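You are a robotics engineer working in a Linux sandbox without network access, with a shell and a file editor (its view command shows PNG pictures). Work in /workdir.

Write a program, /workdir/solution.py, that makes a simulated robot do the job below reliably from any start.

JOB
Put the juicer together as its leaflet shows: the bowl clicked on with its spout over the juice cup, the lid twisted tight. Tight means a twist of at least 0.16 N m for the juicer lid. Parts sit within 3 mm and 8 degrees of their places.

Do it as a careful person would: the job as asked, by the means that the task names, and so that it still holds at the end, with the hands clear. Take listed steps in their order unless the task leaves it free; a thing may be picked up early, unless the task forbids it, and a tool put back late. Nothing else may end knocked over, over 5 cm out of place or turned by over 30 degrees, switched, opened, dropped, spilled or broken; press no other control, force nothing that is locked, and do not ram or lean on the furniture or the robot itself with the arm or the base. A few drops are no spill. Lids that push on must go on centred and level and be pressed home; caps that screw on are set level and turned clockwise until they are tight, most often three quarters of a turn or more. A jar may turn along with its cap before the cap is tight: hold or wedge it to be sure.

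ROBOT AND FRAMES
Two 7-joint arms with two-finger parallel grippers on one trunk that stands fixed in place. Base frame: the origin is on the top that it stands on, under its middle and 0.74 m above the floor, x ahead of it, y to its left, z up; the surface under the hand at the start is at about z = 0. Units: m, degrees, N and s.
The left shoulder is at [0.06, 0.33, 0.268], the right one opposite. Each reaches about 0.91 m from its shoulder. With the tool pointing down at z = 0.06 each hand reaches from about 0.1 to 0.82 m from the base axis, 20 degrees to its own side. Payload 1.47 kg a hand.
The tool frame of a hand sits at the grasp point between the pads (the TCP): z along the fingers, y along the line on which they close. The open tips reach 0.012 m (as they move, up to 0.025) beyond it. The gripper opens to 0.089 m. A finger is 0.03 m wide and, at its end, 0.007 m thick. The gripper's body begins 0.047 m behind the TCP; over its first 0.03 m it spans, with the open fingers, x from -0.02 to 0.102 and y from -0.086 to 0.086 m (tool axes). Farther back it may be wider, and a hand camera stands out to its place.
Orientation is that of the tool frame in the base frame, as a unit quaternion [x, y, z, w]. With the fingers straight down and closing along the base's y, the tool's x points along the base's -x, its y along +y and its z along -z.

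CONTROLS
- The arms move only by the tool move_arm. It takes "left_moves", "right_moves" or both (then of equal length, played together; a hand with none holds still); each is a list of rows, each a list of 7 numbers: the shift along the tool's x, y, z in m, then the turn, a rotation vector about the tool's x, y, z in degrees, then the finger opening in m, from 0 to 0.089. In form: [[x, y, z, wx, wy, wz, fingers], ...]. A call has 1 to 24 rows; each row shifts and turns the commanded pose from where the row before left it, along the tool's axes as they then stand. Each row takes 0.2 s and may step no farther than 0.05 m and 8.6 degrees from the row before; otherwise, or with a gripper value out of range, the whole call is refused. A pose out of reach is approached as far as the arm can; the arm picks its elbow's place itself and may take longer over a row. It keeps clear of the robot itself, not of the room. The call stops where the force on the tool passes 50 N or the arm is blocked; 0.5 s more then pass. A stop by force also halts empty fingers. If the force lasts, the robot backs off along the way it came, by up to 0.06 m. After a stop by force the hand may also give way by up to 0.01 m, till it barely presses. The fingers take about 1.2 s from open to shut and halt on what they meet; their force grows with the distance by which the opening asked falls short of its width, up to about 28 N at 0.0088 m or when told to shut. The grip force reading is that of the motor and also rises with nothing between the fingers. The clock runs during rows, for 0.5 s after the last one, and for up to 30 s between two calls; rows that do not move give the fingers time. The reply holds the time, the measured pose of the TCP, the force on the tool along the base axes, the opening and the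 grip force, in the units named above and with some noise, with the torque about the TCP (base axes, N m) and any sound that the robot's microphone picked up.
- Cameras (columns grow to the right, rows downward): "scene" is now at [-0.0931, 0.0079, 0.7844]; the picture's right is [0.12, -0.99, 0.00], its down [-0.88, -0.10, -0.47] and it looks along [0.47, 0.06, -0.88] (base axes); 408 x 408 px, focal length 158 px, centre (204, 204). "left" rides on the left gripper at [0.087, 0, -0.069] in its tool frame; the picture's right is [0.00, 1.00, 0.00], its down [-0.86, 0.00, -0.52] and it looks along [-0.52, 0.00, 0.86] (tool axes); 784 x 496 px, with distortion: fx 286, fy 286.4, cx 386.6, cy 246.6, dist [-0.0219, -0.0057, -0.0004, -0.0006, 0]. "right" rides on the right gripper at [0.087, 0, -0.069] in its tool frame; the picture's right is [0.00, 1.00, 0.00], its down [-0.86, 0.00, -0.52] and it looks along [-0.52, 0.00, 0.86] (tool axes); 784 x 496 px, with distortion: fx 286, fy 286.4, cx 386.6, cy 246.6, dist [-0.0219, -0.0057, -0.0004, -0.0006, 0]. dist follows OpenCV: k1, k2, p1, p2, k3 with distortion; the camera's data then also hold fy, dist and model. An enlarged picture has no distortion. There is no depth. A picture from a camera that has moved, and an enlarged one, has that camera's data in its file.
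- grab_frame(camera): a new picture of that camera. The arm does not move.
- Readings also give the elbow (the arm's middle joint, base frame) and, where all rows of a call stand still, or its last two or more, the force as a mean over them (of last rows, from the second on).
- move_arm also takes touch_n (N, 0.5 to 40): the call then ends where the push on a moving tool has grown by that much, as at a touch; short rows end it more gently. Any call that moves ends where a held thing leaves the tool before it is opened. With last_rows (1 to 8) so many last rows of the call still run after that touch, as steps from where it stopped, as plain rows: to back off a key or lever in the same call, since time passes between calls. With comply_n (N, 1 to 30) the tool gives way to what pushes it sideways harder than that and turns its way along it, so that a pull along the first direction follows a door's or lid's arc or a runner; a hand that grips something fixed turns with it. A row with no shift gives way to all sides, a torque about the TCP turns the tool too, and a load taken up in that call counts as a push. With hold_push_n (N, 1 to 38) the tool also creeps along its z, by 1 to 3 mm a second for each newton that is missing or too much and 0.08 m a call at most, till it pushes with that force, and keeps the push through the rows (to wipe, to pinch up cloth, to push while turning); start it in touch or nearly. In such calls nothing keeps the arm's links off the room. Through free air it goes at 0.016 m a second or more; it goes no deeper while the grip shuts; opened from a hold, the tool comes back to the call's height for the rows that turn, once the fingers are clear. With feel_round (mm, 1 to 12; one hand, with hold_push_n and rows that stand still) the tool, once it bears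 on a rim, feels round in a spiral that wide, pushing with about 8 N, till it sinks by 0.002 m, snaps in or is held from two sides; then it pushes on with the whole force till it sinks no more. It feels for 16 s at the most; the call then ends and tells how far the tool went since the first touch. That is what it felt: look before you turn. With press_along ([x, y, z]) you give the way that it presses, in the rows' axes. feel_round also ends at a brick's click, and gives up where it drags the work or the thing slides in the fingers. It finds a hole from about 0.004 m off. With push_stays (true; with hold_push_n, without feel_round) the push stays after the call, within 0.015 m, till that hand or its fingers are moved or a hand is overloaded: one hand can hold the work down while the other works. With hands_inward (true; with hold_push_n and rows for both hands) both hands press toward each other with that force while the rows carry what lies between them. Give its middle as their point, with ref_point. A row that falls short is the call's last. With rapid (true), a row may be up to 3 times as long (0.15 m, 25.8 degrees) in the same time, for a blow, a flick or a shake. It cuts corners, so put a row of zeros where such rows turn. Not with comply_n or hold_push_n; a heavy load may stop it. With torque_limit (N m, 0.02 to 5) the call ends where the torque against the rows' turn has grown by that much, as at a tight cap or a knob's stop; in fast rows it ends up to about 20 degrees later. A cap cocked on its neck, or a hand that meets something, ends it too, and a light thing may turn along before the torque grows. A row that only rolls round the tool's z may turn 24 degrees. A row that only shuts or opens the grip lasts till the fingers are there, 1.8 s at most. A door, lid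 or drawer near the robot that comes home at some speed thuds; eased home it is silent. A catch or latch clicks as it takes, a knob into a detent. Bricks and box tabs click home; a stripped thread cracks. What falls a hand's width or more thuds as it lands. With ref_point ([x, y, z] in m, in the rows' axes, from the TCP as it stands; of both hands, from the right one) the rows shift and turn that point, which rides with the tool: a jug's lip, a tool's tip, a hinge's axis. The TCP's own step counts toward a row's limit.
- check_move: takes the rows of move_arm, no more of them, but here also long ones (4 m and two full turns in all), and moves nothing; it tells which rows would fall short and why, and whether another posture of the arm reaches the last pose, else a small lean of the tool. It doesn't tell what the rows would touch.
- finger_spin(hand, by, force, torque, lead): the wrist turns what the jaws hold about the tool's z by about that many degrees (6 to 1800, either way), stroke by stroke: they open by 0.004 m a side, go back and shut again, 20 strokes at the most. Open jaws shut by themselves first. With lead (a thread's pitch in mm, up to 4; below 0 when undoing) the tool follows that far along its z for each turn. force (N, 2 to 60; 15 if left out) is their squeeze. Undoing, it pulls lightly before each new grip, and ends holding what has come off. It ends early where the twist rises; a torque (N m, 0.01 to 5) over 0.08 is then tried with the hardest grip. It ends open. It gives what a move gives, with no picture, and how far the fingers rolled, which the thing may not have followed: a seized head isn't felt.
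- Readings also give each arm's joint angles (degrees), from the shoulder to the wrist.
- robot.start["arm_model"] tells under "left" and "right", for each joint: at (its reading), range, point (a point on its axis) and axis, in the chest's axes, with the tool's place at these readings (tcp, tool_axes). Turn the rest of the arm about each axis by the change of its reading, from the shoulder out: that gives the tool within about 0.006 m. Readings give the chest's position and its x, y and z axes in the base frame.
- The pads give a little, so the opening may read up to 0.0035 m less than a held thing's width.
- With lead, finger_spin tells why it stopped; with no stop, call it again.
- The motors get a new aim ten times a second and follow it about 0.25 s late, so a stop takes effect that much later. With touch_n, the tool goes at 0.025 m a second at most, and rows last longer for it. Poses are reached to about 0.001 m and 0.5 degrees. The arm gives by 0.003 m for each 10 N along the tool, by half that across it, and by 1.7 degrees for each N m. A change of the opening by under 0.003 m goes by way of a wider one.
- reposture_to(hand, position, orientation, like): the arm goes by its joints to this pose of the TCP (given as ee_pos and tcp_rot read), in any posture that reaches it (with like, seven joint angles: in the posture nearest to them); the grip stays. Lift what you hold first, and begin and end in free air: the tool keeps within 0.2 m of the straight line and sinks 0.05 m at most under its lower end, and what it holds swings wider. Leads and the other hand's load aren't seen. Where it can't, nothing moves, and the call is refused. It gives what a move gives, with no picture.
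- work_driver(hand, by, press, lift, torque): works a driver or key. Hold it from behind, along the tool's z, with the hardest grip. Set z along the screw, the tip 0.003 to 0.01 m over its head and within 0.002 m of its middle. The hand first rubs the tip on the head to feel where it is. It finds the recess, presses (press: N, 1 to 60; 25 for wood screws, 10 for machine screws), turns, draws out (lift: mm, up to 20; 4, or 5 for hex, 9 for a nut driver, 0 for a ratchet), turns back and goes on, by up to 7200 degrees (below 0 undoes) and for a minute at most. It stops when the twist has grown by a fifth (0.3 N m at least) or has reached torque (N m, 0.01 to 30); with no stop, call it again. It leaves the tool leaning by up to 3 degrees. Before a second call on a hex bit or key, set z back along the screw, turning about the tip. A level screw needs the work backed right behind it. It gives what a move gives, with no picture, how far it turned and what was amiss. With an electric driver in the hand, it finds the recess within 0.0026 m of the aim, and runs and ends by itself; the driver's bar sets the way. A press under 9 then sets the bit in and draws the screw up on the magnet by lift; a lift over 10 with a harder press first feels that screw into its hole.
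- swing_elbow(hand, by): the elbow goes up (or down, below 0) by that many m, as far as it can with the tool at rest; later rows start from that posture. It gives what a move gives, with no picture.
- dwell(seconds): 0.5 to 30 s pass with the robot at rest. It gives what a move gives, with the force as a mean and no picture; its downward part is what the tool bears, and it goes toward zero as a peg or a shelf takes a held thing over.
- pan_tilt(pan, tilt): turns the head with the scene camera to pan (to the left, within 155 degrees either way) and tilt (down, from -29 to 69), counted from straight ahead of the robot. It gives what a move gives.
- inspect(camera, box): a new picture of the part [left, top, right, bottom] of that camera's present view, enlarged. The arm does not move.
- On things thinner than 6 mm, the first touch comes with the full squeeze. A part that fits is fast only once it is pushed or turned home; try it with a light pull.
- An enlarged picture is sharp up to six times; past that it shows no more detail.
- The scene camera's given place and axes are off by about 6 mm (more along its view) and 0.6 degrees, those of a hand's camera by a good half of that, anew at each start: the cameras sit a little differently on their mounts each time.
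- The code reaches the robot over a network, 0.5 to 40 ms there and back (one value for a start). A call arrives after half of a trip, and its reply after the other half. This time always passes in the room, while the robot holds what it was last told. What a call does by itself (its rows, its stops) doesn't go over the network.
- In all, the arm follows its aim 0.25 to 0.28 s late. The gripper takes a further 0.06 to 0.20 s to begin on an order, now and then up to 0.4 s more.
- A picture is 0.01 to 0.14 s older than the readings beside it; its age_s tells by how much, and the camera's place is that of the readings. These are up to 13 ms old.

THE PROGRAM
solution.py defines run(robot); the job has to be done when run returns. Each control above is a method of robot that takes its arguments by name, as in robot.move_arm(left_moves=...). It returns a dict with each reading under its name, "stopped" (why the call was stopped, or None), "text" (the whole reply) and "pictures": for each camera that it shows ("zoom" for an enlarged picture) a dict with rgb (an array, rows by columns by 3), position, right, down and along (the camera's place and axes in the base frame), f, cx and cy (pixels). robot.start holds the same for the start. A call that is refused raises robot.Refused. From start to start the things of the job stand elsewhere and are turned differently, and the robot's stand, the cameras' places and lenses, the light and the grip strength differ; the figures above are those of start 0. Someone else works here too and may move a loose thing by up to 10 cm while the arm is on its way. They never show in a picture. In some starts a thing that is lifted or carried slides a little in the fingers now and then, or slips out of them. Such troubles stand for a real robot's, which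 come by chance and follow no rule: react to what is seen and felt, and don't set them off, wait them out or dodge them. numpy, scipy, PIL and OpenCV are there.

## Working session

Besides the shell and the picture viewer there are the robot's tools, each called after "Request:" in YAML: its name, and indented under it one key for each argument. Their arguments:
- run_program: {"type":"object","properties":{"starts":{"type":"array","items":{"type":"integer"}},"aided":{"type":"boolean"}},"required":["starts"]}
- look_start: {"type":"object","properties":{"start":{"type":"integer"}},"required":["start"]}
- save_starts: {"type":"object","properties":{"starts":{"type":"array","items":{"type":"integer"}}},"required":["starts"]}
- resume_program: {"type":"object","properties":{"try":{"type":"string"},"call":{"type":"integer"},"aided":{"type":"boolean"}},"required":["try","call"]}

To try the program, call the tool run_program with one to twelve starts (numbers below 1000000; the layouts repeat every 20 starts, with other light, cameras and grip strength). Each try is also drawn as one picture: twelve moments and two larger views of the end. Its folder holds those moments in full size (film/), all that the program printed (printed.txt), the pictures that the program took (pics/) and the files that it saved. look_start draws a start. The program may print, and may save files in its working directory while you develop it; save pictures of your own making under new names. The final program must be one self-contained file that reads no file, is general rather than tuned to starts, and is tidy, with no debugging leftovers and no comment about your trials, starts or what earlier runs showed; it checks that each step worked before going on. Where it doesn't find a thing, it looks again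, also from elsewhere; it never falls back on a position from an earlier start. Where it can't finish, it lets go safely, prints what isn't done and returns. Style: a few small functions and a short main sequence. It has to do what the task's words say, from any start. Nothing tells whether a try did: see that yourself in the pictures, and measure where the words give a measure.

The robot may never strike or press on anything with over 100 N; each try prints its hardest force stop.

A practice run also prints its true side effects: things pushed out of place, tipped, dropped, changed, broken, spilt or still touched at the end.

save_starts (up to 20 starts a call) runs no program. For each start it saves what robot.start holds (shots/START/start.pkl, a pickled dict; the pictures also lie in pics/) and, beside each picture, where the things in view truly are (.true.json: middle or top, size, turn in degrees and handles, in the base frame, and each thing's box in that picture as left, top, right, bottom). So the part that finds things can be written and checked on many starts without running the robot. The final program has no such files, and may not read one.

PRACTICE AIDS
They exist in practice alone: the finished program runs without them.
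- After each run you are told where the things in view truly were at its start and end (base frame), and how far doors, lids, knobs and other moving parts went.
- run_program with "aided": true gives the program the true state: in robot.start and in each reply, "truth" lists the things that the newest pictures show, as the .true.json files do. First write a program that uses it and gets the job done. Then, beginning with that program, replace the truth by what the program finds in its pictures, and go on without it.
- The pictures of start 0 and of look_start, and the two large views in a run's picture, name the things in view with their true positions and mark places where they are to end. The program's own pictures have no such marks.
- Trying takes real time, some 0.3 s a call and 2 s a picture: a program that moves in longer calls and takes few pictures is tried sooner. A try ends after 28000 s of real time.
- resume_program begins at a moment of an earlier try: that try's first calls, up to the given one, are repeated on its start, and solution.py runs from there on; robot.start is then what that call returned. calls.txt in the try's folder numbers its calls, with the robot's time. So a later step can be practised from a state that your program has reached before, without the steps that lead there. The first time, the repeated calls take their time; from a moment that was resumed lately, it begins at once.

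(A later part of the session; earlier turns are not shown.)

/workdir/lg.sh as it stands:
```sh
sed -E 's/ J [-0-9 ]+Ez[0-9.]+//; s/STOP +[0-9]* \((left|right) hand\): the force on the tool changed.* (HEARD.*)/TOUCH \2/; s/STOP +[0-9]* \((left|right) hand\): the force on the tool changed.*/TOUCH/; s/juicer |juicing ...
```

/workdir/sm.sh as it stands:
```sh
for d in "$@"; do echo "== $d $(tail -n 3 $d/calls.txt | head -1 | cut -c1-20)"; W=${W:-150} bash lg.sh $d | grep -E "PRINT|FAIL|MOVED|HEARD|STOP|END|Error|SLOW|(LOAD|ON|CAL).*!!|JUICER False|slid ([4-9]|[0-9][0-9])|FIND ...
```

Request:
run_program:
  starts: [0,1,3,4,5,6]
  aided: true

```text
start 0: the program ran to its end; ended at 327 s after 217 calls; force stops 0; side effects: none; picture: runs/021_start0/film.png
truly, at the start (base frame, m): juicer base middle [0.271, -0.068, 0.066], turned -114.0 degrees; wiper cage middle [0.26, 0.393, 0.042], turned 152.0 degrees; juicer sieve middle [0.412, -0.4, 0.043], turned -85.0 degrees; auger middle [0.219, -0.237, 0.043], turned 93.0 degrees; pusher middle [0.202, 0.509, 0.042], turned 73.0 degrees; juice cup middle [0.282, 0.111, 0.033], turned 53.0 degrees; juicing bowl middle [0.378, -0.281, 0.047], turned -85.0 degrees; juicer lid middle [0.403, 0.35, 0.041], turned -90.0 degrees; juicer leaflet middle [0.496, 0.05, 0.133], turned -90.0 degrees; right juicer tray middle [0.306, -0.333, 0.006], turned -85.0 degrees
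truly, at the end (base frame, m): juicer base middle [0.273, -0.067, 0.066], turned -116.0 degrees; wiper cage middle [0.305, -0.082, 0.142], turned 64.0 degrees; juicer sieve middle [0.305, -0.083, 0.143], turned -18.0 degrees; pusher middle [0.306, -0.083, 0.225], turned 80.0 degrees; juice cup middle [0.216, -0.039, 0.042], turned 136.0 degrees; juicing bowl middle [0.276, -0.089, 0.143], turned -117.0 degrees; juicer lid middle [0.306, -0.083, 0.21], turned 99.0 degrees; left juicer tray middle [0.308, 0.415, 0.006], turned -90.0 degrees; right juicer tray middle [0.306, -0.333, 0.006], turned -85.0 degrees
the juice cup is in place
the juicing bowl is in place
the wiper cage is in place
the juicer sieve is in place
the auger is in place
the juicer lid is in place
the pusher is in place

start 1: the program ran to its end; ended at 471 s after 349 calls; force stops 2, the hardest at 50 N; side effects: none; picture: runs/021_start1/film.png
truly, at the start (base frame, m): juicer base middle [0.241, 0.175, 0.066], turned -31.0 degrees; wiper cage middle [0.366, 0.589, 0.042], turned -90.0 degrees; juicer sieve middle [0.445, -0.305, 0.043], turned -89.0 degrees; auger middle [0.177, -0.004, 0.039], turned -122.0 degrees; pusher middle [0.168, 0.494, 0.042], turned 107.0 degrees; juice cup middle [0.244, 0.601, 0.037], turned -9.0 degrees; juicing bowl middle [0.419, -0.184, 0.047], turned -89.0 degrees; juicer lid middle [0.362, 0.459, 0.041], turned -90.0 degrees; juicer leaflet middle [0.5, 0.139, 0.133], turned -90.0 degrees; right juicer tray middle [0.344, -0.232, 0.006], turned -89.0 degrees
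truly, at the end (base frame, m): juicer base middle [0.242, 0.175, 0.066], turned -30.0 degrees; wiper cage middle [0.306, 0.066, 0.042], turned 166.0 degrees; juicer sieve middle [0.306, 0.066, 0.043], turned -148.0 degrees; pusher middle [0.17, 0.491, 0.042], turned 107.0 degrees; juice cup middle [0.21, 0.121, 0.042], turned -46.0 degrees; juicing bowl middle [0.296, 0.036, 0.043], turned -57.0 degrees; juicer lid middle [0.306, 0.066, 0.112], turned -46.0 degrees; right juicer tray middle [0.344, -0.232, 0.006], turned -89.0 degrees
the fingers met something at the juice cup; trying again
the juice cup is in place
the juicing bowl is in place
the wiper cage is in place
the juicer sieve is in place
the auger is in place
the juicer lid does not go in; setting it down
the left hand did not get through; trying again
the bowl does not click; setting it down
the left hand did not get through; trying again
Not done: juicer lid, pusher, as no hand can take the juicer lid where it lies

start 3: the program ran to its end; ended at 604 s after 411 calls; force stops 1, the hardest at 50 N; side effects: none; picture: runs/021_start3/film.png
truly, at the start (base frame, m): juicer base middle [0.293, 0.168, 0.066], turned -153.0 degrees; wiper cage middle [0.455, 0.528, 0.042], turned -92.0 degrees; juicer sieve middle [0.481, -0.365, 0.043], turned 144.0 degrees; auger middle [0.287, -0.423, 0.039], turned 135.0 degrees; pusher middle [0.268, 0.383, 0.042], turned 41.0 degrees; juice cup middle [0.324, 0.491, 0.037], turned 58.0 degrees; juicing bowl middle [0.321, -0.175, 0.047], turned 112.0 degrees; juicer lid middle [0.445, 0.399, 0.041], turned -92.0 degrees; juicer leaflet middle [0.546, 0.1, 0.133], turned -90.0 degrees; right juicer tray middle [0.358, -0.265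, 0.006], turned -90.0 degrees; left juicer tray middle [0.352, 0.467, 0.006], turned -92.0 degrees
truly, at the end (base frame, m): juicer base middle [0.292, 0.171, 0.066], turned -157.0 degrees; wiper cage middle [0.226, -0.033, 0.042], turned -162.0 degrees; juicer sieve middle [0.226, -0.034, 0.043], turned 129.0 degrees; pusher middle [0.268, 0.383, 0.042], turned 41.0 degrees; juice cup middle [0.269, 0.23, 0.042], turned -42.0 degrees; juicing bowl middle [0.197, -0.021, 0.043], turned -151.0 degrees; juicer lid middle [0.226, -0.033, 0.11], turned 167.0 degrees; left juicer tray middle [0.352, 0.467, 0.006], turned -92.0 degrees; right juicer tray middle [0.358, -0.265, 0.006], turned -90.0 degrees
the juice cup is in place
the juicing bowl has left the fingers; trying again
the juicing bowl is in place
the wiper cage is in place
the juicer sieve is in place
the auger is in place
the juicer lid does not go in; setting it down
the right hand did not get through; trying again
the fingers met something at the juicer lid; trying again
the fingers met something at the juicer lid; trying again
the fingers met something at the juicer lid; trying again
the fingers met something at the juicer lid; trying again
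the fingers met something at the juicer lid; trying again
the fingers met something at the juicer lid; trying again
the fingers met something at the juicer lid; trying again
the fingers met something at the juicer lid; trying again
the fingers met something at the juicer lid; trying again
Not done: juicer lid, pusher, as the juicer lid could not be put in

start 4: the program ran to its end; ended at 493 s after 367 calls; force stops 0; side effects: none; picture: runs/021_start4/film.png
truly, at the start (base frame, m): juicer base middle [0.307, 0.217, 0.066], turned -104.0 degrees; wiper cage middle [0.467, 0.528, 0.042], turned -90.0 degrees; juicer sieve middle [0.441, -0.284, 0.043], turned -95.0 degrees; auger middle [0.295, -0.354, 0.043], turned 15.0 degrees; pusher middle [0.556, 0.559, 0.038], turned -174.0 degrees; juice cup middle [0.353, 0.389, 0.037], turned -127.0 degrees; juicing bowl middle [0.23, -0.004, 0.043], turned -141.0 degrees; juicer lid middle [0.462, 0.398, 0.041], turned -90.0 degrees; juicer leaflet middle [0.546, 0.1, 0.133], turned -90.0 degrees; left juicer tray middle [0.367, 0.463, 0.006], turned -90.0 degrees
truly, at the end (base frame, m): juicer base middle [0.307, 0.217, 0.066], turned -104.0 degrees; wiper cage middle [0.343, 0.207, 0.142], turned -138.0 degrees; juicer sieve middle [0.343, 0.206, 0.143], turned -33.0 degrees; pusher middle [0.343, 0.208, 0.225], turned 106.0 degrees; juice cup middle [0.245, 0.231, 0.042], turned 145.0 degrees; juicing bowl middle [0.314, 0.195, 0.143], turned -105.0 degrees; juicer lid middle [0.342, 0.208, 0.21], turned 164.0 degrees; left juicer tray middle [0.367, 0.462, 0.006], turned -90.0 degrees; right juicer tray middle [0.352, -0.287, 0.006], turned -84.0 degrees
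the juice cup is in place
the juicing bowl has swung in the fingers; setting it down
the juicing bowl has swung in the fingers; setting it down
the juicing bowl is in place
the wiper cage is in place
the left hand did not get through; trying again
the juicer sieve is in place
the auger is in place
the juicer lid is in place
the pusher is in place

start 5: the program ran to its end; ended at 325 s after 226 calls; force stops 0; side effects: none; picture: runs/021_start5/film.png
truly, at the start (base frame, m): juicer base middle [0.294, 0.204, 0.066], turned -116.0 degrees; wiper cage middle [0.408, 0.548, 0.042], turned -23.0 degrees; juicer sieve middle [0.498, -0.208, 0.043], turned -46.0 degrees; auger middle [0.327, -0.303, 0.043], turned -45.0 degrees; pusher middle [0.276, 0.513, 0.042], turned -21.0 degrees; juice cup middle [0.245, 0.382, 0.037], turned 120.0 degrees; juicing bowl middle [0.292, -0.082, 0.045], turned -30.0 degrees; juicer lid middle [0.453, 0.4, 0.041], turned -90.0 degrees; pink t-shirt middle [0.245, 0.746, 0.034], its own corners (two of the hem, then the upper outer ends) [[0.281, 0.686, 0.006], [0.26, 0.727, 0.005], [0.295, 0.823, 0.009], [0.154, 0.703, 0.005]], the middle of its top edge [0.201, 0.821, 0.013], 24% lying open; laundry basket middle [0.253, 0.735, 0.055], turned -90.0 degrees; juicer leaflet middle [0.546, 0.1, 0.133], turned -90.0 degrees; green face cloth middle [0.071, 0.727, 0.018], its own corners [[0.039, 0.77, 0.005], [-0.017, 0.711, 0.005], [0.098, 0.629, 0.009], [0.163, 0.804, 0.005]], 42% lying open; blue striped towel middle [0.462, 0.741, 0.029], its own corners [[0.472, 0.794, 0.005], [0.425, 0.659, 0.005], [0.479, 0.704, 0.047], [0.537, 0.841, 0.014]], 21% lying open; left juicer tray middle [0.358, 0.465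, 0.006], turned -90.0 degrees; right juicer tray middle [0.369, -0.268, 0.006], turned -89.0 degrees
truly, at the end (base frame, m): juicer base middle [0.294, 0.204, 0.066], turned -116.0 degrees; wiper cage middle [0.326, 0.188, 0.142], turned -92.0 degrees; juicer sieve middle [0.326, 0.187, 0.143], turned -23.0 degrees; pusher middle [0.326, 0.188, 0.225], turned -94.0 degrees; juice cup middle [0.237, 0.232, 0.042], turned 58.0 degrees; juicing bowl middle [0.296, 0.182, 0.143], turned -117.0 degrees; juicer lid middle [0.327, 0.188, 0.21], turned 125.0 degrees; right juicer tray middle [0.369, -0.268, 0.006], turned -89.0 degrees; left juicer tray middle [0.358, 0.465, 0.006], turned -90.0 degrees
the juice cup is in place
the juicing bowl is in place
the wiper cage is in place
the juicer sieve is in place
the auger is in place
the juicer lid is in place
the pusher is in place

start 6: the program ran to its end; ended at 426 s after 290 calls; force stops 0; side effects: none; picture: runs/021_start6/film.png
truly, at the start (base frame, m): juicer base middle [0.25, 0.025, 0.066], turned -118.0 degrees; wiper cage middle [0.458, 0.5, 0.042], turned -90.0 degrees; juicer sieve middle [0.461, -0.4, 0.043], turned -83.0 degrees; auger middle [0.17, -0.148, 0.039], turned -14.0 degrees; pusher middle [0.563, 0.466, 0.038], turned -20.0 degrees; juice cup middle [0.381, 0.392, 0.037], turned 38.0 degrees; juicing bowl middle [0.247, -0.337, 0.047], turned -119.0 degrees; juicer lid middle [0.325, 0.239, 0.037], turned -142.0 degrees; right juicer tray middle [0.353, -0.337, 0.006], turned -83.0 degrees; juicer leaflet middle [0.55, 0.065, 0.133], turned -90.0 degrees
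truly, at the end (base frame, m): juicer base middle [0.25, 0.025, 0.066], turned -118.0 degrees; wiper cage middle [0.282, 0.007, 0.142], turned -172.0 degrees; juicer sieve middle [0.283, 0.008, 0.143], turned 19.0 degrees; pusher middle [0.282, 0.008, 0.225], turned -163.0 degrees; juice cup middle [0.195, 0.056, 0.042], turned -35.0 degrees; juicing bowl middle [0.252, 0.003, 0.143], turned -119.0 degrees; juicer lid middle [0.282, 0.008, 0.21], turned 159.0 degrees; left juicer tray middle [0.358, 0.435, 0.006], turned -90.0 degrees; right juicer tray middle [0.353, -0.337, 0.006], turned -83.0 degrees
the juice cup has left the fingers; trying again
the juice cup is in place
the bowl does not click; setting it down
the juicing bowl is in place
the wiper cage is in place
the juicer sieve is in place
the auger is in place
the juicer lid is in place
the pusher has left the fingers; trying again
the pusher is in place
```

```bash
cd /workdir; N=22 bash sm.sh runs/021_start{0,1,3,4,5,6}
```

```text
== runs/021_start0 215 327.2 s grab_fra
  FIND leaflet None 0.47 (491.1 43.8 0.0 y-2 t0.0) d 8
  SLOW find 11s
  FIND pusher None 0.58 (199.9 509.2 1.2 y70 t0.0) d(-2.1 0.2 -2.8) !! Tt0
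67 124s r click>press (268.8 -48.0 183.7 y-134 t0.3) F [-5.1, -5.6, 7.7] Tz -0.13 w4.7  HEARD snap
  LOAD cage (299.8 -80.7 215.6 y147 t1.1) d(0.1 0.0 -0.4) Tt1 [0.5, 0.82, 0.8] slid 4.5
  LOAD sieve (305.6 -79.6 215.2 y35 t1.0) d(0.0 0.7 -0.8) Tt1 [0.59, 0.89, 0.89] slid 4.0
121 203s r check>nudge (304.8 -83.1 166.6 y158 t0.2) F [0.8, -0.3, 0.0] Tz 0.01 w0.0  
122 205s r check>nudge (321.1 -89.0 166.8 y158 t0.2) F [-0.6, 0.5, 0.6] Tz -0.03 w0.0  
123 206s r check>nudge (304.0 -83.2 166.1 y158 t0.4) F [0.0, 0.3, -0.1] Tz -0.02 w0.0  
124 207s r check>nudge (302.8 -83.3 229.3 y158 t0.5) F [0.0, 0.0, -0.1] Tz 0.02 w31.1  
END  cup 0.2/0 t0 bowl 0.5/0 t0 dy-1 cage 1.3/0 t0 ieve 0.8/0 t0 uger 0.2/0 t0  lid 0.2/0 t0 sher 0.2/0 t0
== runs/021_start1 347 471.4 s grab_fra
  FIND leaflet None 0.54 (497.3 143.2 0.0 y0 t0.0) d 5
  FIND base None 0.73 (258.7 212.8 0.4 y-33 t0.0) d(-1.1 6.5 0.4) dy-1.7 !! Tt0
  FIND cup None 0.55 (240.6 607.7 0.8 y61 t0.0) d(-3.4 6.7 -3.2) !! Tt0
  MOVED cup [0.244, 0.601, 0.037] [0.195, 0.581, 0.037] 0
PRINT the fingers met something at the cup; trying again
  FIND bowl 0 0.46 (436.1 -162.2 85.0 y-14 t180.0) d(-6.1 2.9 81.0) dy75.0 !! Tt0
  FIND bowl 0.17 0.48 (437.3 -162.9 2.3 y-87 t0.0) d(-4.9 2.2 -1.7) dy2.5 !! Tt0
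104 158s l click>press (234.8 163.9 182.6 y150 t0.4) F [-4.6, 3.9, 6.7] Tz 0.04 w4.8  HEARD snap
  LOAD sieve (259.4 206.3 214.5 y149 t0.5) d(0.5 2.9 0.5) !! Tt1 [0.78, 0.75, 0.77] slid 1.2
  ON sieve ('(9.8 -6.2 4.4 y0 t8.5)', 'd(-2.4 4.0 -2.0) !! Tt13', False) [0.74, 0.74, 0.59, 0.61, 0.62]
157 238s r check>nudge (260.7 208.7 166.4 y-72 t0.3) F [-0.7, -1.0, -1.1] Tz -0.01 w0.0  
158 240s r check>nudge (255.5 225.3 167.5 y-73 t0.1) F [-0.1, 0.4, 0.4] Tz -0.04 w0.0  
159 241s r check>nudge (260.4 208.2 165.7 y-73 t0.3) F [0.3, -0.2, -0.1] Tz -0.04 w0.0  
160 242s r check>nudge (258.6 209.1 227.4 y-73 t0.3) F [0.7, 0.4, -0.1] Tz -0.02 w31.0  
  ON sieve ('(-2.6 4.0 1.4 y0 t2.6)', 'd(-1.8 4.7 1.3) !! Tt0', False) [0.67, 0.77, 0.62, 0.79, 0.6]
165 250s r check>nudge (259.0 211.5 166.3 y-55 t0.1) F [-0.3, 0.1, -0.5] Tz 0.01 w0.0  
166 251s r check>nudge (268.8 195.5 165.9 y-55 t0.1) F [0.4, 0.1, 0.4] Tz -0.06 w0.0  
167 252s r check>nudge (258.4 210.7 165.8 y-55 t0.1) F [-0.7, -0.2, 0.3] Tz 0.02 w0.0  
168 253s r check>nudge (258.2 207.5 229.7 y-55 t0.4) F [-0.2, 0.5, -0.2] Tz 0.01 w30.8  
  ON sieve ('(-0.2 2.0 0.4 y-0 t0.9)', 'd(-2.5 3.5 0.4) !! Tt0', True) [0.79, 0.81, 0.73, 0.78, 0.76]
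  LOAD auger (256.4 210.2 215.3 y-112 t1.6) d(-0.1 3.1 1.3) !! Tt1 [0.71, 0.7, 0.77] slid 1.3
  MOVED base [0.241, 0.175, 0.066] [0.243, 0.178, 0.069] 2
== runs/021_start3 409 603.5 s grab_fra
  FIND leaflet None 0.65 (543.5 89.9 0.0 y-0 t0.0) d 10
  FIND base None 0.85 (312.4 129.5 0.1 y-153 t0.0) d(2.8 -6.0 0.1) dy0.2 !! Tt0
  FIND lid None 0.71 (445.3 396.2 0.6 y110 t0.0) d(0.3 -2.8 -3.4) !! Tt0
  FIND cup None 0.78 (322.0 489.4 0.5 y62 t0.0) d(-2.0 -1.6 -3.5) !! Tt0
  LOAD cup (265.0 226.4 35.7 y-34 t1.8) d(-0.4 0.4 -0.3) Tt2 [0.56, 0.89, 0.89] slid 7.0
62 108s r lower>travel (224.4 -3.4 206.6 y-160 t0.9) F [-0.2, 0.1, 0.9] Tz 0.02 w0.1 STOP  18 (right hand): the held thing left the tool; the commande
PRINT the bowl has left the fingers; trying again
  FIND bowl 0 0.01 (282.4 -203.8 2.9 y-132 t0.0) d(88.1 -240.8 2.9) dy41.1 !! Tt0
  FIND bowl 0.17 0.29 (456.8 -157.5 87.2 y74 t71.2) d(262.6 -194.4 87.2) dy-113.4 !! Tt0
87 149s l click>press (304.6 85.8 183.7 y175 t0.3) F [-2.7, 4.4, 6.2] Tz 0.02 w5.3  HEARD snap
  ON sieve ('(-4.7 1.6 0.5 y0 t1.0)', 'd(4.4 3.2 0.5) !! Tt0', False) [0.75, 0.79, 0.63, 0.83, 0.67]
143 232s r check>nudge (309.7 133.9 166.2 y156 t0.1) F [0.0, 0.5, 0.7] Tz -0.02 w0.1  
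144 234s r check>nudge (293.5 142.5 166.5 y156 t0.2) F [-0.5, 0.9, 1.0] Tz -0.02 w0.1  
145 235s r check>nudge (311.0 135.2 166.1 y156 t0.0) F [-1.0, 0.2, 0.1] Tz -0.03 w0.1  
146 236s r check>nudge (311.0 135.4 228.4 y156 t0.1) F [0.2, 0.0, -0.1] Tz 0.0 w30.6  
  LOAD auger (302.0 127.4 208.4 y-112 t6.2) d(-2.8 -4.0 -3.8) !! Tt1 [0.44, 0.62, 0.63] slid 12.2
  LOAD auger (309.0 135.0 194.6 y-112 t0.8) d(-1.7 -3.6 -3.4) !! Tt5 [0.74, 0.62, 0.7] slid 0.6
  LOAD auger (314.3 139.9 217.6 y-112 t5.2) d(0.4 -0.0 -1.6) Tt5 [0.62, 0.76, 0.61] slid 7.4
  LOAD lid (314.1 136.4 192.9 y-173 t0.9) d(1.6 0.4 -0.1) Tt1 [0.52, 0.55, 0.68] slid 4.7
268 384s r  (308.2 136.2 252.8 y-113 t0.5) F [-0.1, 0.4, -3.9] Tz 0.02 w46.4  HEARD pop
PRINT the lid does not go in; setting it down
286 409s r put_down>travel (225.2 -33.1 112.7 y-114 t0.2) F [-0.7, -0.7, -2.7] Tz 0.02 w45.9 STOP  24 (right hand): the force on the tool passed its l
== runs/021_start4 365 493.3 s grab_fra
  FIND leaflet None 0.53 (557.4 110.5 0.0 y1 t0.0) d 15
  FIND lid None 0.76 (465.2 395.1 0.1 y59 t0.0) d(3.2 -2.9 -3.9) !! Tt0
  LOAD bowl (343.2 207.8 133.9 y153 t0.7) d(0.8 -0.3 0.9) dy-107.4 Tt1 [0.61, 0.8, 0.66] slid 5.2
PRINT the bowl has swung in the fingers; setting it down
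PRINT the bowl has swung in the fingers; setting it down
  LOAD bowl (198.9 67.4 18.6 y-142 t1.5) d(1.7 -1.0 3.6) dy-0.6 !! Tt2 [0.42, 0.74, 0.87] slid 10.0
177 254s l click>press (303.4 238.1 182.2 y-128 t0.3) F [-4.8, 1.9, 8.7] Tz -0.02 w5.1  HEARD snap
PRINT the left hand did not get through; trying again
240 340s r check>nudge (343.1 205.1 165.8 y-55 t0.3) F [0.2, 0.0, 0.0] Tz 0.0 w0.0  
241 341s r check>nudge (333.0 221.1 167.5 y-55 t0.3) F [0.4, -0.9, 0.1] Tz 0.01 w0.0  
242 343s r check>nudge (341.7 207.8 166.5 y-56 t0.1) F [-0.8, 0.6, -0.8] Tz 0.03 w0.0  
243 344s r check>nudge (342.4 206.8 228.5 y-56 t0.2) F [-0.1, 1.1, -0.8] Tz 0.01 w31.0  
  LOAD auger (341.5 203.6 214.6 y176 t1.6) d(-1.0 -2.4 -0.5) Tt0 [0.71, 0.69, 0.78] slid 4.3
  ON auger ('(-0.5 -0.9 -3.4 y0 t2.0)', 'd(-1.1 -1.5 -3.4) !! Tt0', True) [0.64, 0.66, 0.74, 0.78, 0.8]
314 431s l lower (341.6 208.9 240.5 y-84 t0.1) F [0.8, -0.1, -2.5] Tz 0.02 w45.4 TOUCH HEARD pop
316 434s l press (342.8 208.5 240.5 y-84 t0.5) F [-1.2, 0.9, 4.4] Tz -0.04 w45.4  HEARD snap
END  cup 1.4/0 t0 bowl 1.7/0 t0 dy-1 cage 1.3/0 t0 ieve 2.2/0 t0 uger 1.3/0 t0  lid 0.4/0 t0 sher 0.6/0 t0
== runs/021_start5 224 325.2 s grab_fra
  FIND leaflet None 0.55 (559.2 98.6 0.0 y0 t0.0) d 13
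  FIND base None 0.82 (330.3 188.9 -1.4 y-117 t0.0) d(3.5 0.9 -1.4) dy-0.9 !! Tt0
  FIND lid None 0.79 (460.4 400.1 1.2 y-104 t0.0) d(7.4 0.1 -2.8) !! Tt0
  FIND cup None 0.52 (247.1 383.7 0.9 y-146 t0.0) d(2.1 1.7 -3.1) !! Tt0
  FIND pusher None 0.64 (278.0 516.0 0.1 y45 t0.0) d(2.0 3.0 -3.9) !! Tt0
73 116s l click>press (376.1 183.7 182.1 y85 t0.6) F [0.0, 3.3, 6.2] Tz -0.04 w5.2  HEARD snap
125 198s l check>nudge (326.6 188.1 165.4 y-151 t0.1) F [0.0, -0.8, -0.2] Tz 0.04 w0.0  
126 199s l check>nudge (341.8 195.6 166.5 y-151 t0.1) F [-0.5, -0.1, 0.4] Tz 0.0 w0.0  
127 201s l check>nudge (326.3 189.6 165.4 y-151 t0.2) F [0.3, 0.6, 0.2] Tz -0.04 w0.0  
128 202s l check>nudge (325.6 188.5 228.6 y-151 t0.2) F [0.0, -0.3, 0.0] Tz -0.03 w30.4  
  LOAD auger (328.5 185.2 211.9 y-37 t0.5) d(-0.9 0.3 -2.1) Tt0 [0.7, 0.77, 0.73] slid 4.2
END  cup 0.2/0 t0 bowl 1.5/0 t0 dy-1 cage 0.8/0 t0 ieve 1.3/0 t0 uger 0.2/0 t0  lid 0.2/0 t0 sher 0.8/0 t0
== runs/021_start6 288 425.9 s grab_fra
  FIND leaflet None 0.52 (555.4 59.4 0.0 y1 t0.0) d 8
  FIND base None 0.79 (278.4 7.7 0.9 y-117 t0.0) d(-3.9 -0.2 0.9) dy1.2 !! Tt0
  FIND lid None 0.83 (321.7 236.0 0.2 y-168 t0.0) d(-3.3 -3.0 0.2) !! Tt0
  SLOW find 10s
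  MOVED lid [0.325, 0.239, 0.037] [0.358, 0.163, 0.037] 0
42 85s l lower>travel (282.5 329.6 104.8 y147 t0.6) F [-0.5, -0.7, 0.2] Tz 0.0 w0.1 STOP  8 (left hand): the held thing left the tool; the commanded p
PRINT the cup has left the fingers; trying again
  MOVED lid [0.358, 0.163, 0.037] [0.363, 0.151, 0.037] 0
  FIND lid 0 0.06 (327.6 211.9 -0.3 y72 t0.0) d(-35.4 60.9 -0.3) !! Tt0
  FIND cup 0 0.13 (359.3 366.2 4.5 y-21 t0.0) d(24.3 19.2 0.5) !! Tt0
  FIND lid 0.17 0.92 (361.2 150.8 -0.8 y-79 t0.0) d(-1.8 -0.2 -0.8) Tt0
  FIND cup 0.17 0.77 (333.5 346.3 0.4 y170 t0.0) d(-1.5 -0.7 -3.6) !! Tt0
PRINT the bowl does not click; setting it down
  LOAD bowl (269.4 -327.7 30.4 y-176 t3.4) d(-1.3 2.8 4.4) dy1.2 !! Tt3 [0.5, 0.8, 0.8] slid 4.7
121 202s r press (308.2 -34.3 185.4 y-148 t0.3) F [-0.9, 1.4, 2.2] Tz 0.06 w5.0  HEARD snap
  LOAD cage (281.3 4.5 217.3 y-159 t1.5) d(0.4 0.3 -0.7) Tt1 [0.49, 0.84, 0.83] slid 4.4
  LOAD sieve (290.6 9.3 215.0 y141 t4.3) d(-0.3 1.3 0.9) Tt4 [0.6, 0.81, 0.81] slid 9.7
  ON sieve ('(9.5 10.4 5.9 y-0 t11.5)', 'd(-3.1 2.6 0.1) !! Tt12', False) [0.77, 0.78, 0.61, 0.64, 0.69]
176 282s r check>nudge (281.5 8.6 164.6 y-70 t0.2) F [-0.5, 0.1, -0.7] Tz -0.02 w0.2  
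177 284s r check>nudge (275.1 24.5 166.0 y-70 t0.1) F [0.2, -0.3, -0.1] Tz -0.01 w0.2  
178 285s r check>nudge (281.1 8.5 165.9 y-70 t0.3) F [0.0, -0.3, 0.6] Tz 0.0 w0.2  
179 286s r check>nudge (280.1 8.2 227.3 y-70 t0.3) F [0.1, -0.3, 0.0] Tz 0.03 w30.8  
```

```bash
cd /workdir && W=140 bash lg.sh runs/021_start1 | awk '/PLAN lid/{f=1} f' | head -60
```

```text
PLAN lid right 1 (358.3 464.3 2.2 y-134 t0.0) lean 40
205 287s r pick>travel (334.4 413.1 154.4 y-114 t39.6) F [-0.4, 0.1, -0.4] Tz -0.01 w71.2  
206 289s r pick>travel (335.3 412.5 122.8 y-114 t40.0) F [-0.6, 0.4, 0.1] Tz -0.03 w71.2  
  SIGHT lid (361.6 459.5 4.7 y-134 t1.0) d(-0.3 1.1 0.7) Tt0 [0.47, 0.92, 0.91, 0.74]
208 290s r pick (338.8 410.8 124.8 y-114 t39.2) F [0.1, 0.3, 0.3] Tz -0.01 w71.2  
209 291s r pick (348.4 430.1 99.3 y-114 t39.2) F [1.4, 0.4, 0.6] Tz -0.02 w71.2  
  MOVED base [0.241, 0.175, 0.066] [0.243, 0.178, 0.069] 2
210 293s r pick (362.9 452.8 82.3 y-115 t40.2) F [-0.2, -0.1, -0.6] Tz 0.01 w71.2  
211 295s r pick>fingers (362.4 453.4 83.1 y-114 t40.4) F [-0.2, 0.2, -0.3] Tz 0.0 w45.3  
212 296s r  (357.6 451.3 88.4 y-114 t39.1) F [-0.5, -1.0, -0.3] Tz 0.02 w45.3  
213 297s r put_down>travel (356.8 451.1 94.8 y-114 t39.1) F [-0.1, -0.3, 0.1] Tz 0.0 w45.3  
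214 302s r put_down>travel (358.0 60.9 189.2 y-145 t39.7) F [-0.1, -0.3, -0.6] Tz 0.0 w45.3  
215 304s r put_down>travel (235.2 -5.0 94.8 y-140 t40.1) F [0.7, -0.1, -0.7] Tz 0.05 w45.3  
  LOAD lid (239.4 -0.9 18.8 y-160 t0.4) d(0.6 1.3 2.8) !! Tt0 [0.58, 0.62, 0.68] slid 12.2
217 306s r put_down (238.5 -2.3 95.4 y-140 t40.7) F [0.1, -0.2, -1.1] Tz -0.02 w45.3  
218 308s r put_down (238.0 -1.4 78.6 y-140 t40.7) F [-1.1, 0.0, -0.6] Tz 0.01 w45.3 TOUCH
219 309s r put_down>let_go>fingers (238.1 -1.4 78.6 y-140 t40.7) F [0.1, 0.0, -0.5] Tz 0.01 w51.6  
220 310s r put_down>let_go>fingers (238.0 -1.4 78.5 y-140 t40.7) F [0.0, 0.6, -0.9] Tz 0.03 w61.5  
221 311s r put_down>let_go (208.4 -27.8 124.8 y-140 t40.8) F [-0.4, 0.1, 0.2] Tz -0.01 w61.5  
222 312s r survey>overview>park>travel (208.7 -28.5 155.6 y-140 t40.6) F [-0.9, -0.1, -0.4] Tz 0.03 w61.5  
223 315s r survey>overview>park>travel (428.7 -298.8 421.7 y180 t7.7) F [0.7, 0.3, -0.3] Tz 0.0 w61.5  
224 316s r survey>overview>park>travel>lift_elbow (429.5 -298.8 421.0 y180 t7.8) F [-0.1, 0.2, 1.1] Tz 0.0 w61.5  
PLAN lid left 0 (242.9 3.3 2.7 y-160 t0.3) lean 0
229 321s l pick>travel (241.0 0.9 148.6 y120 t0.7) F [0.9, -0.8, -0.1] Tz 0.02 w71.2  
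230 322s l pick>travel (242.9 3.4 135.8 y120 t0.4) F [0.4, 0.4, -0.3] Tz 0.01 w71.2  
  SIGHT lid (241.5 2.6 0.6 y-160 t0.0) d(-0.5 0.6 0.6) Tt0 [0.91, 0.91, 0.89, 0.9]
232 323s l pick (242.0 3.5 133.6 y120 t0.3) F [0.2, -0.8, 0.0] Tz 0.01 w71.2  
233 324s l pick (239.5 3.2 98.2 y120 t0.2) F [-0.4, 0.6, -0.4] Tz 0.01 w71.2  
234 326s l pick (241.2 3.8 62.6 y120 t0.2) F [-0.5, 0.1, -0.6] Tz -0.01 w71.2  
235 328s l pick>fingers (241.2 3.2 62.9 y120 t0.2) F [-0.5, -0.7, 1.4] Tz 0.02 w45.3  
236 329s l  (241.0 3.3 83.2 y120 t0.2) F [0.0, 0.3, 0.0] Tz 0.0 w45.3  
237 329s l lower>travel (241.9 3.2 89.9 y120 t0.2) F [0.4, 0.4, -1.2] Tz -0.02 w45.3  
238 335s l lower>travel (261.4 166.1 273.5 y-116 t0.1) F [-0.4, -0.2, -0.8] Tz 0.01 w45.3  
239 336s l lower>travel (260.7 209.8 277.0 y-82 t0.2) F [-0.4, 1.1, -1.2] Tz 0.03 w45.3  
240 337s l lower>travel>lift_elbow (260.4 209.9 277.1 y-82 t0.1) F [0.3, 0.4, -1.8] Tz 0.0 w45.3  
  LOAD lid (260.3 210.4 213.9 y-2 t0.2) d(0.4 -0.7 -0.1) Tt0 [0.82, 0.83, 0.85] slid 1.0
  JUICER True d(2.0 3.2 0.0) dy-2.2 !! Tt0 [0.52, 0.55]
242 339s l lower (262.0 210.0 256.7 y-82 t0.1) F [0.5, -0.1, -0.6] Tz 0.01 w45.3  
  LOAD lid (261.9 210.6 193.4 y-2 t0.1) d(-0.0 -0.4 -0.6) Tt0 [0.84, 0.85, 0.85] slid 0.1
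  JUICER True d(0.6 5.0 0.0) dy-2.2 !! Tt0 [0.64, 0.65]
244 340s l lower (260.6 211.8 253.9 y-82 t0.2) F [0.0, 0.2, -0.7] Tz 0.0 w45.3  
245 342s l lower (261.0 212.2 247.7 y-82 t0.1) F [-0.2, -0.3, -1.0] Tz -0.01 w45.3 TOUCH
246 343s l lower (260.7 212.5 252.7 y-82 t0.4) F [-0.4, -0.9, -0.9] Tz -0.02 w45.3  
247 345s l lower (261.2 212.3 247.9 y-82 t0.3) F [0.0, -0.6, 0.0] Tz 0.0 w45.3 TOUCH
248 346s l lower (260.5 212.7 252.8 y-82 t0.4) F [-0.7, 0.0, -0.8] Tz -0.03 w45.3  
249 347s l lower (260.2 212.1 246.7 y-82 t0.3) F [0.2, 0.0, -1.4] Tz -0.01 w45.3 TOUCH
250 348s l lower (259.7 212.2 252.7 y-82 t0.3) F [0.0, 0.8, -0.4] Tz -0.01 w45.3  
251 350s l lower (260.3 212.6 246.0 y-82 t0.1) F [-1.1, -0.5, -0.1] Tz -0.02 w45.3 TOUCH
252 351s l lower (262.9 213.1 252.9 y-82 t0.3) F [0.1, 0.6, -1.4] Tz -0.02 w45.3  
253 352s l lower>travel (263.3 213.5 273.9 y-82 t0.3) F [-0.1, -0.1, -0.5] Tz 0.01 w45.3  
254 352s l lower>travel (261.3 212.2 278.2 y-82 t0.3) F [0.2, -1.1, -1.1] Tz -0.01 w45.3  
255 353s l lower>travel>lift_elbow (261.3 212.3 278.0 y-82 t0.3) F [0.1, 0.6, -0.9] Tz 0.05 w45.3  
  LOAD lid (262.2 210.3 215.1 y-2 t3.4) d(0.7 -0.5 -0.0) Tt3 [0.51, 0.83, 0.83] slid 2.8
  JUICER True d(2.1 3.5 0.0) dy-2.2 !! Tt0 [0.38, 0.57]
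257 355s l lower (261.5 208.8 256.1 y-82 t3.5) F [-1.0, -0.4, -1.0] Tz 0.0 w45.3  
  LOAD lid (261.6 210.4 193.2 y-2 t0.2) d(0.5 -0.6 0.2) Tt0 [0.85, 0.89, 0.89] slid 0.2
  JUICER True d(0.4 4.9 0.0) dy-2.2 !! Tt0 [0.56, 0.61]
259 357s l lower (261.5 211.0 252.9 y-82 t3.4) F [-0.2, 0.7, -0.6] Tz -0.02 w45.3  
260 358s l lower (260.7 210.4 247.8 y-82 t3.4) F [-0.2, 0.8, 0.8] Tz 0.0 w45.3 TOUCH
261 359s l lower (260.8 211.8 251.9 y-82 t3.4) F [-0.2, -1.0, -0.5] Tz -0.01 w45.3  
```

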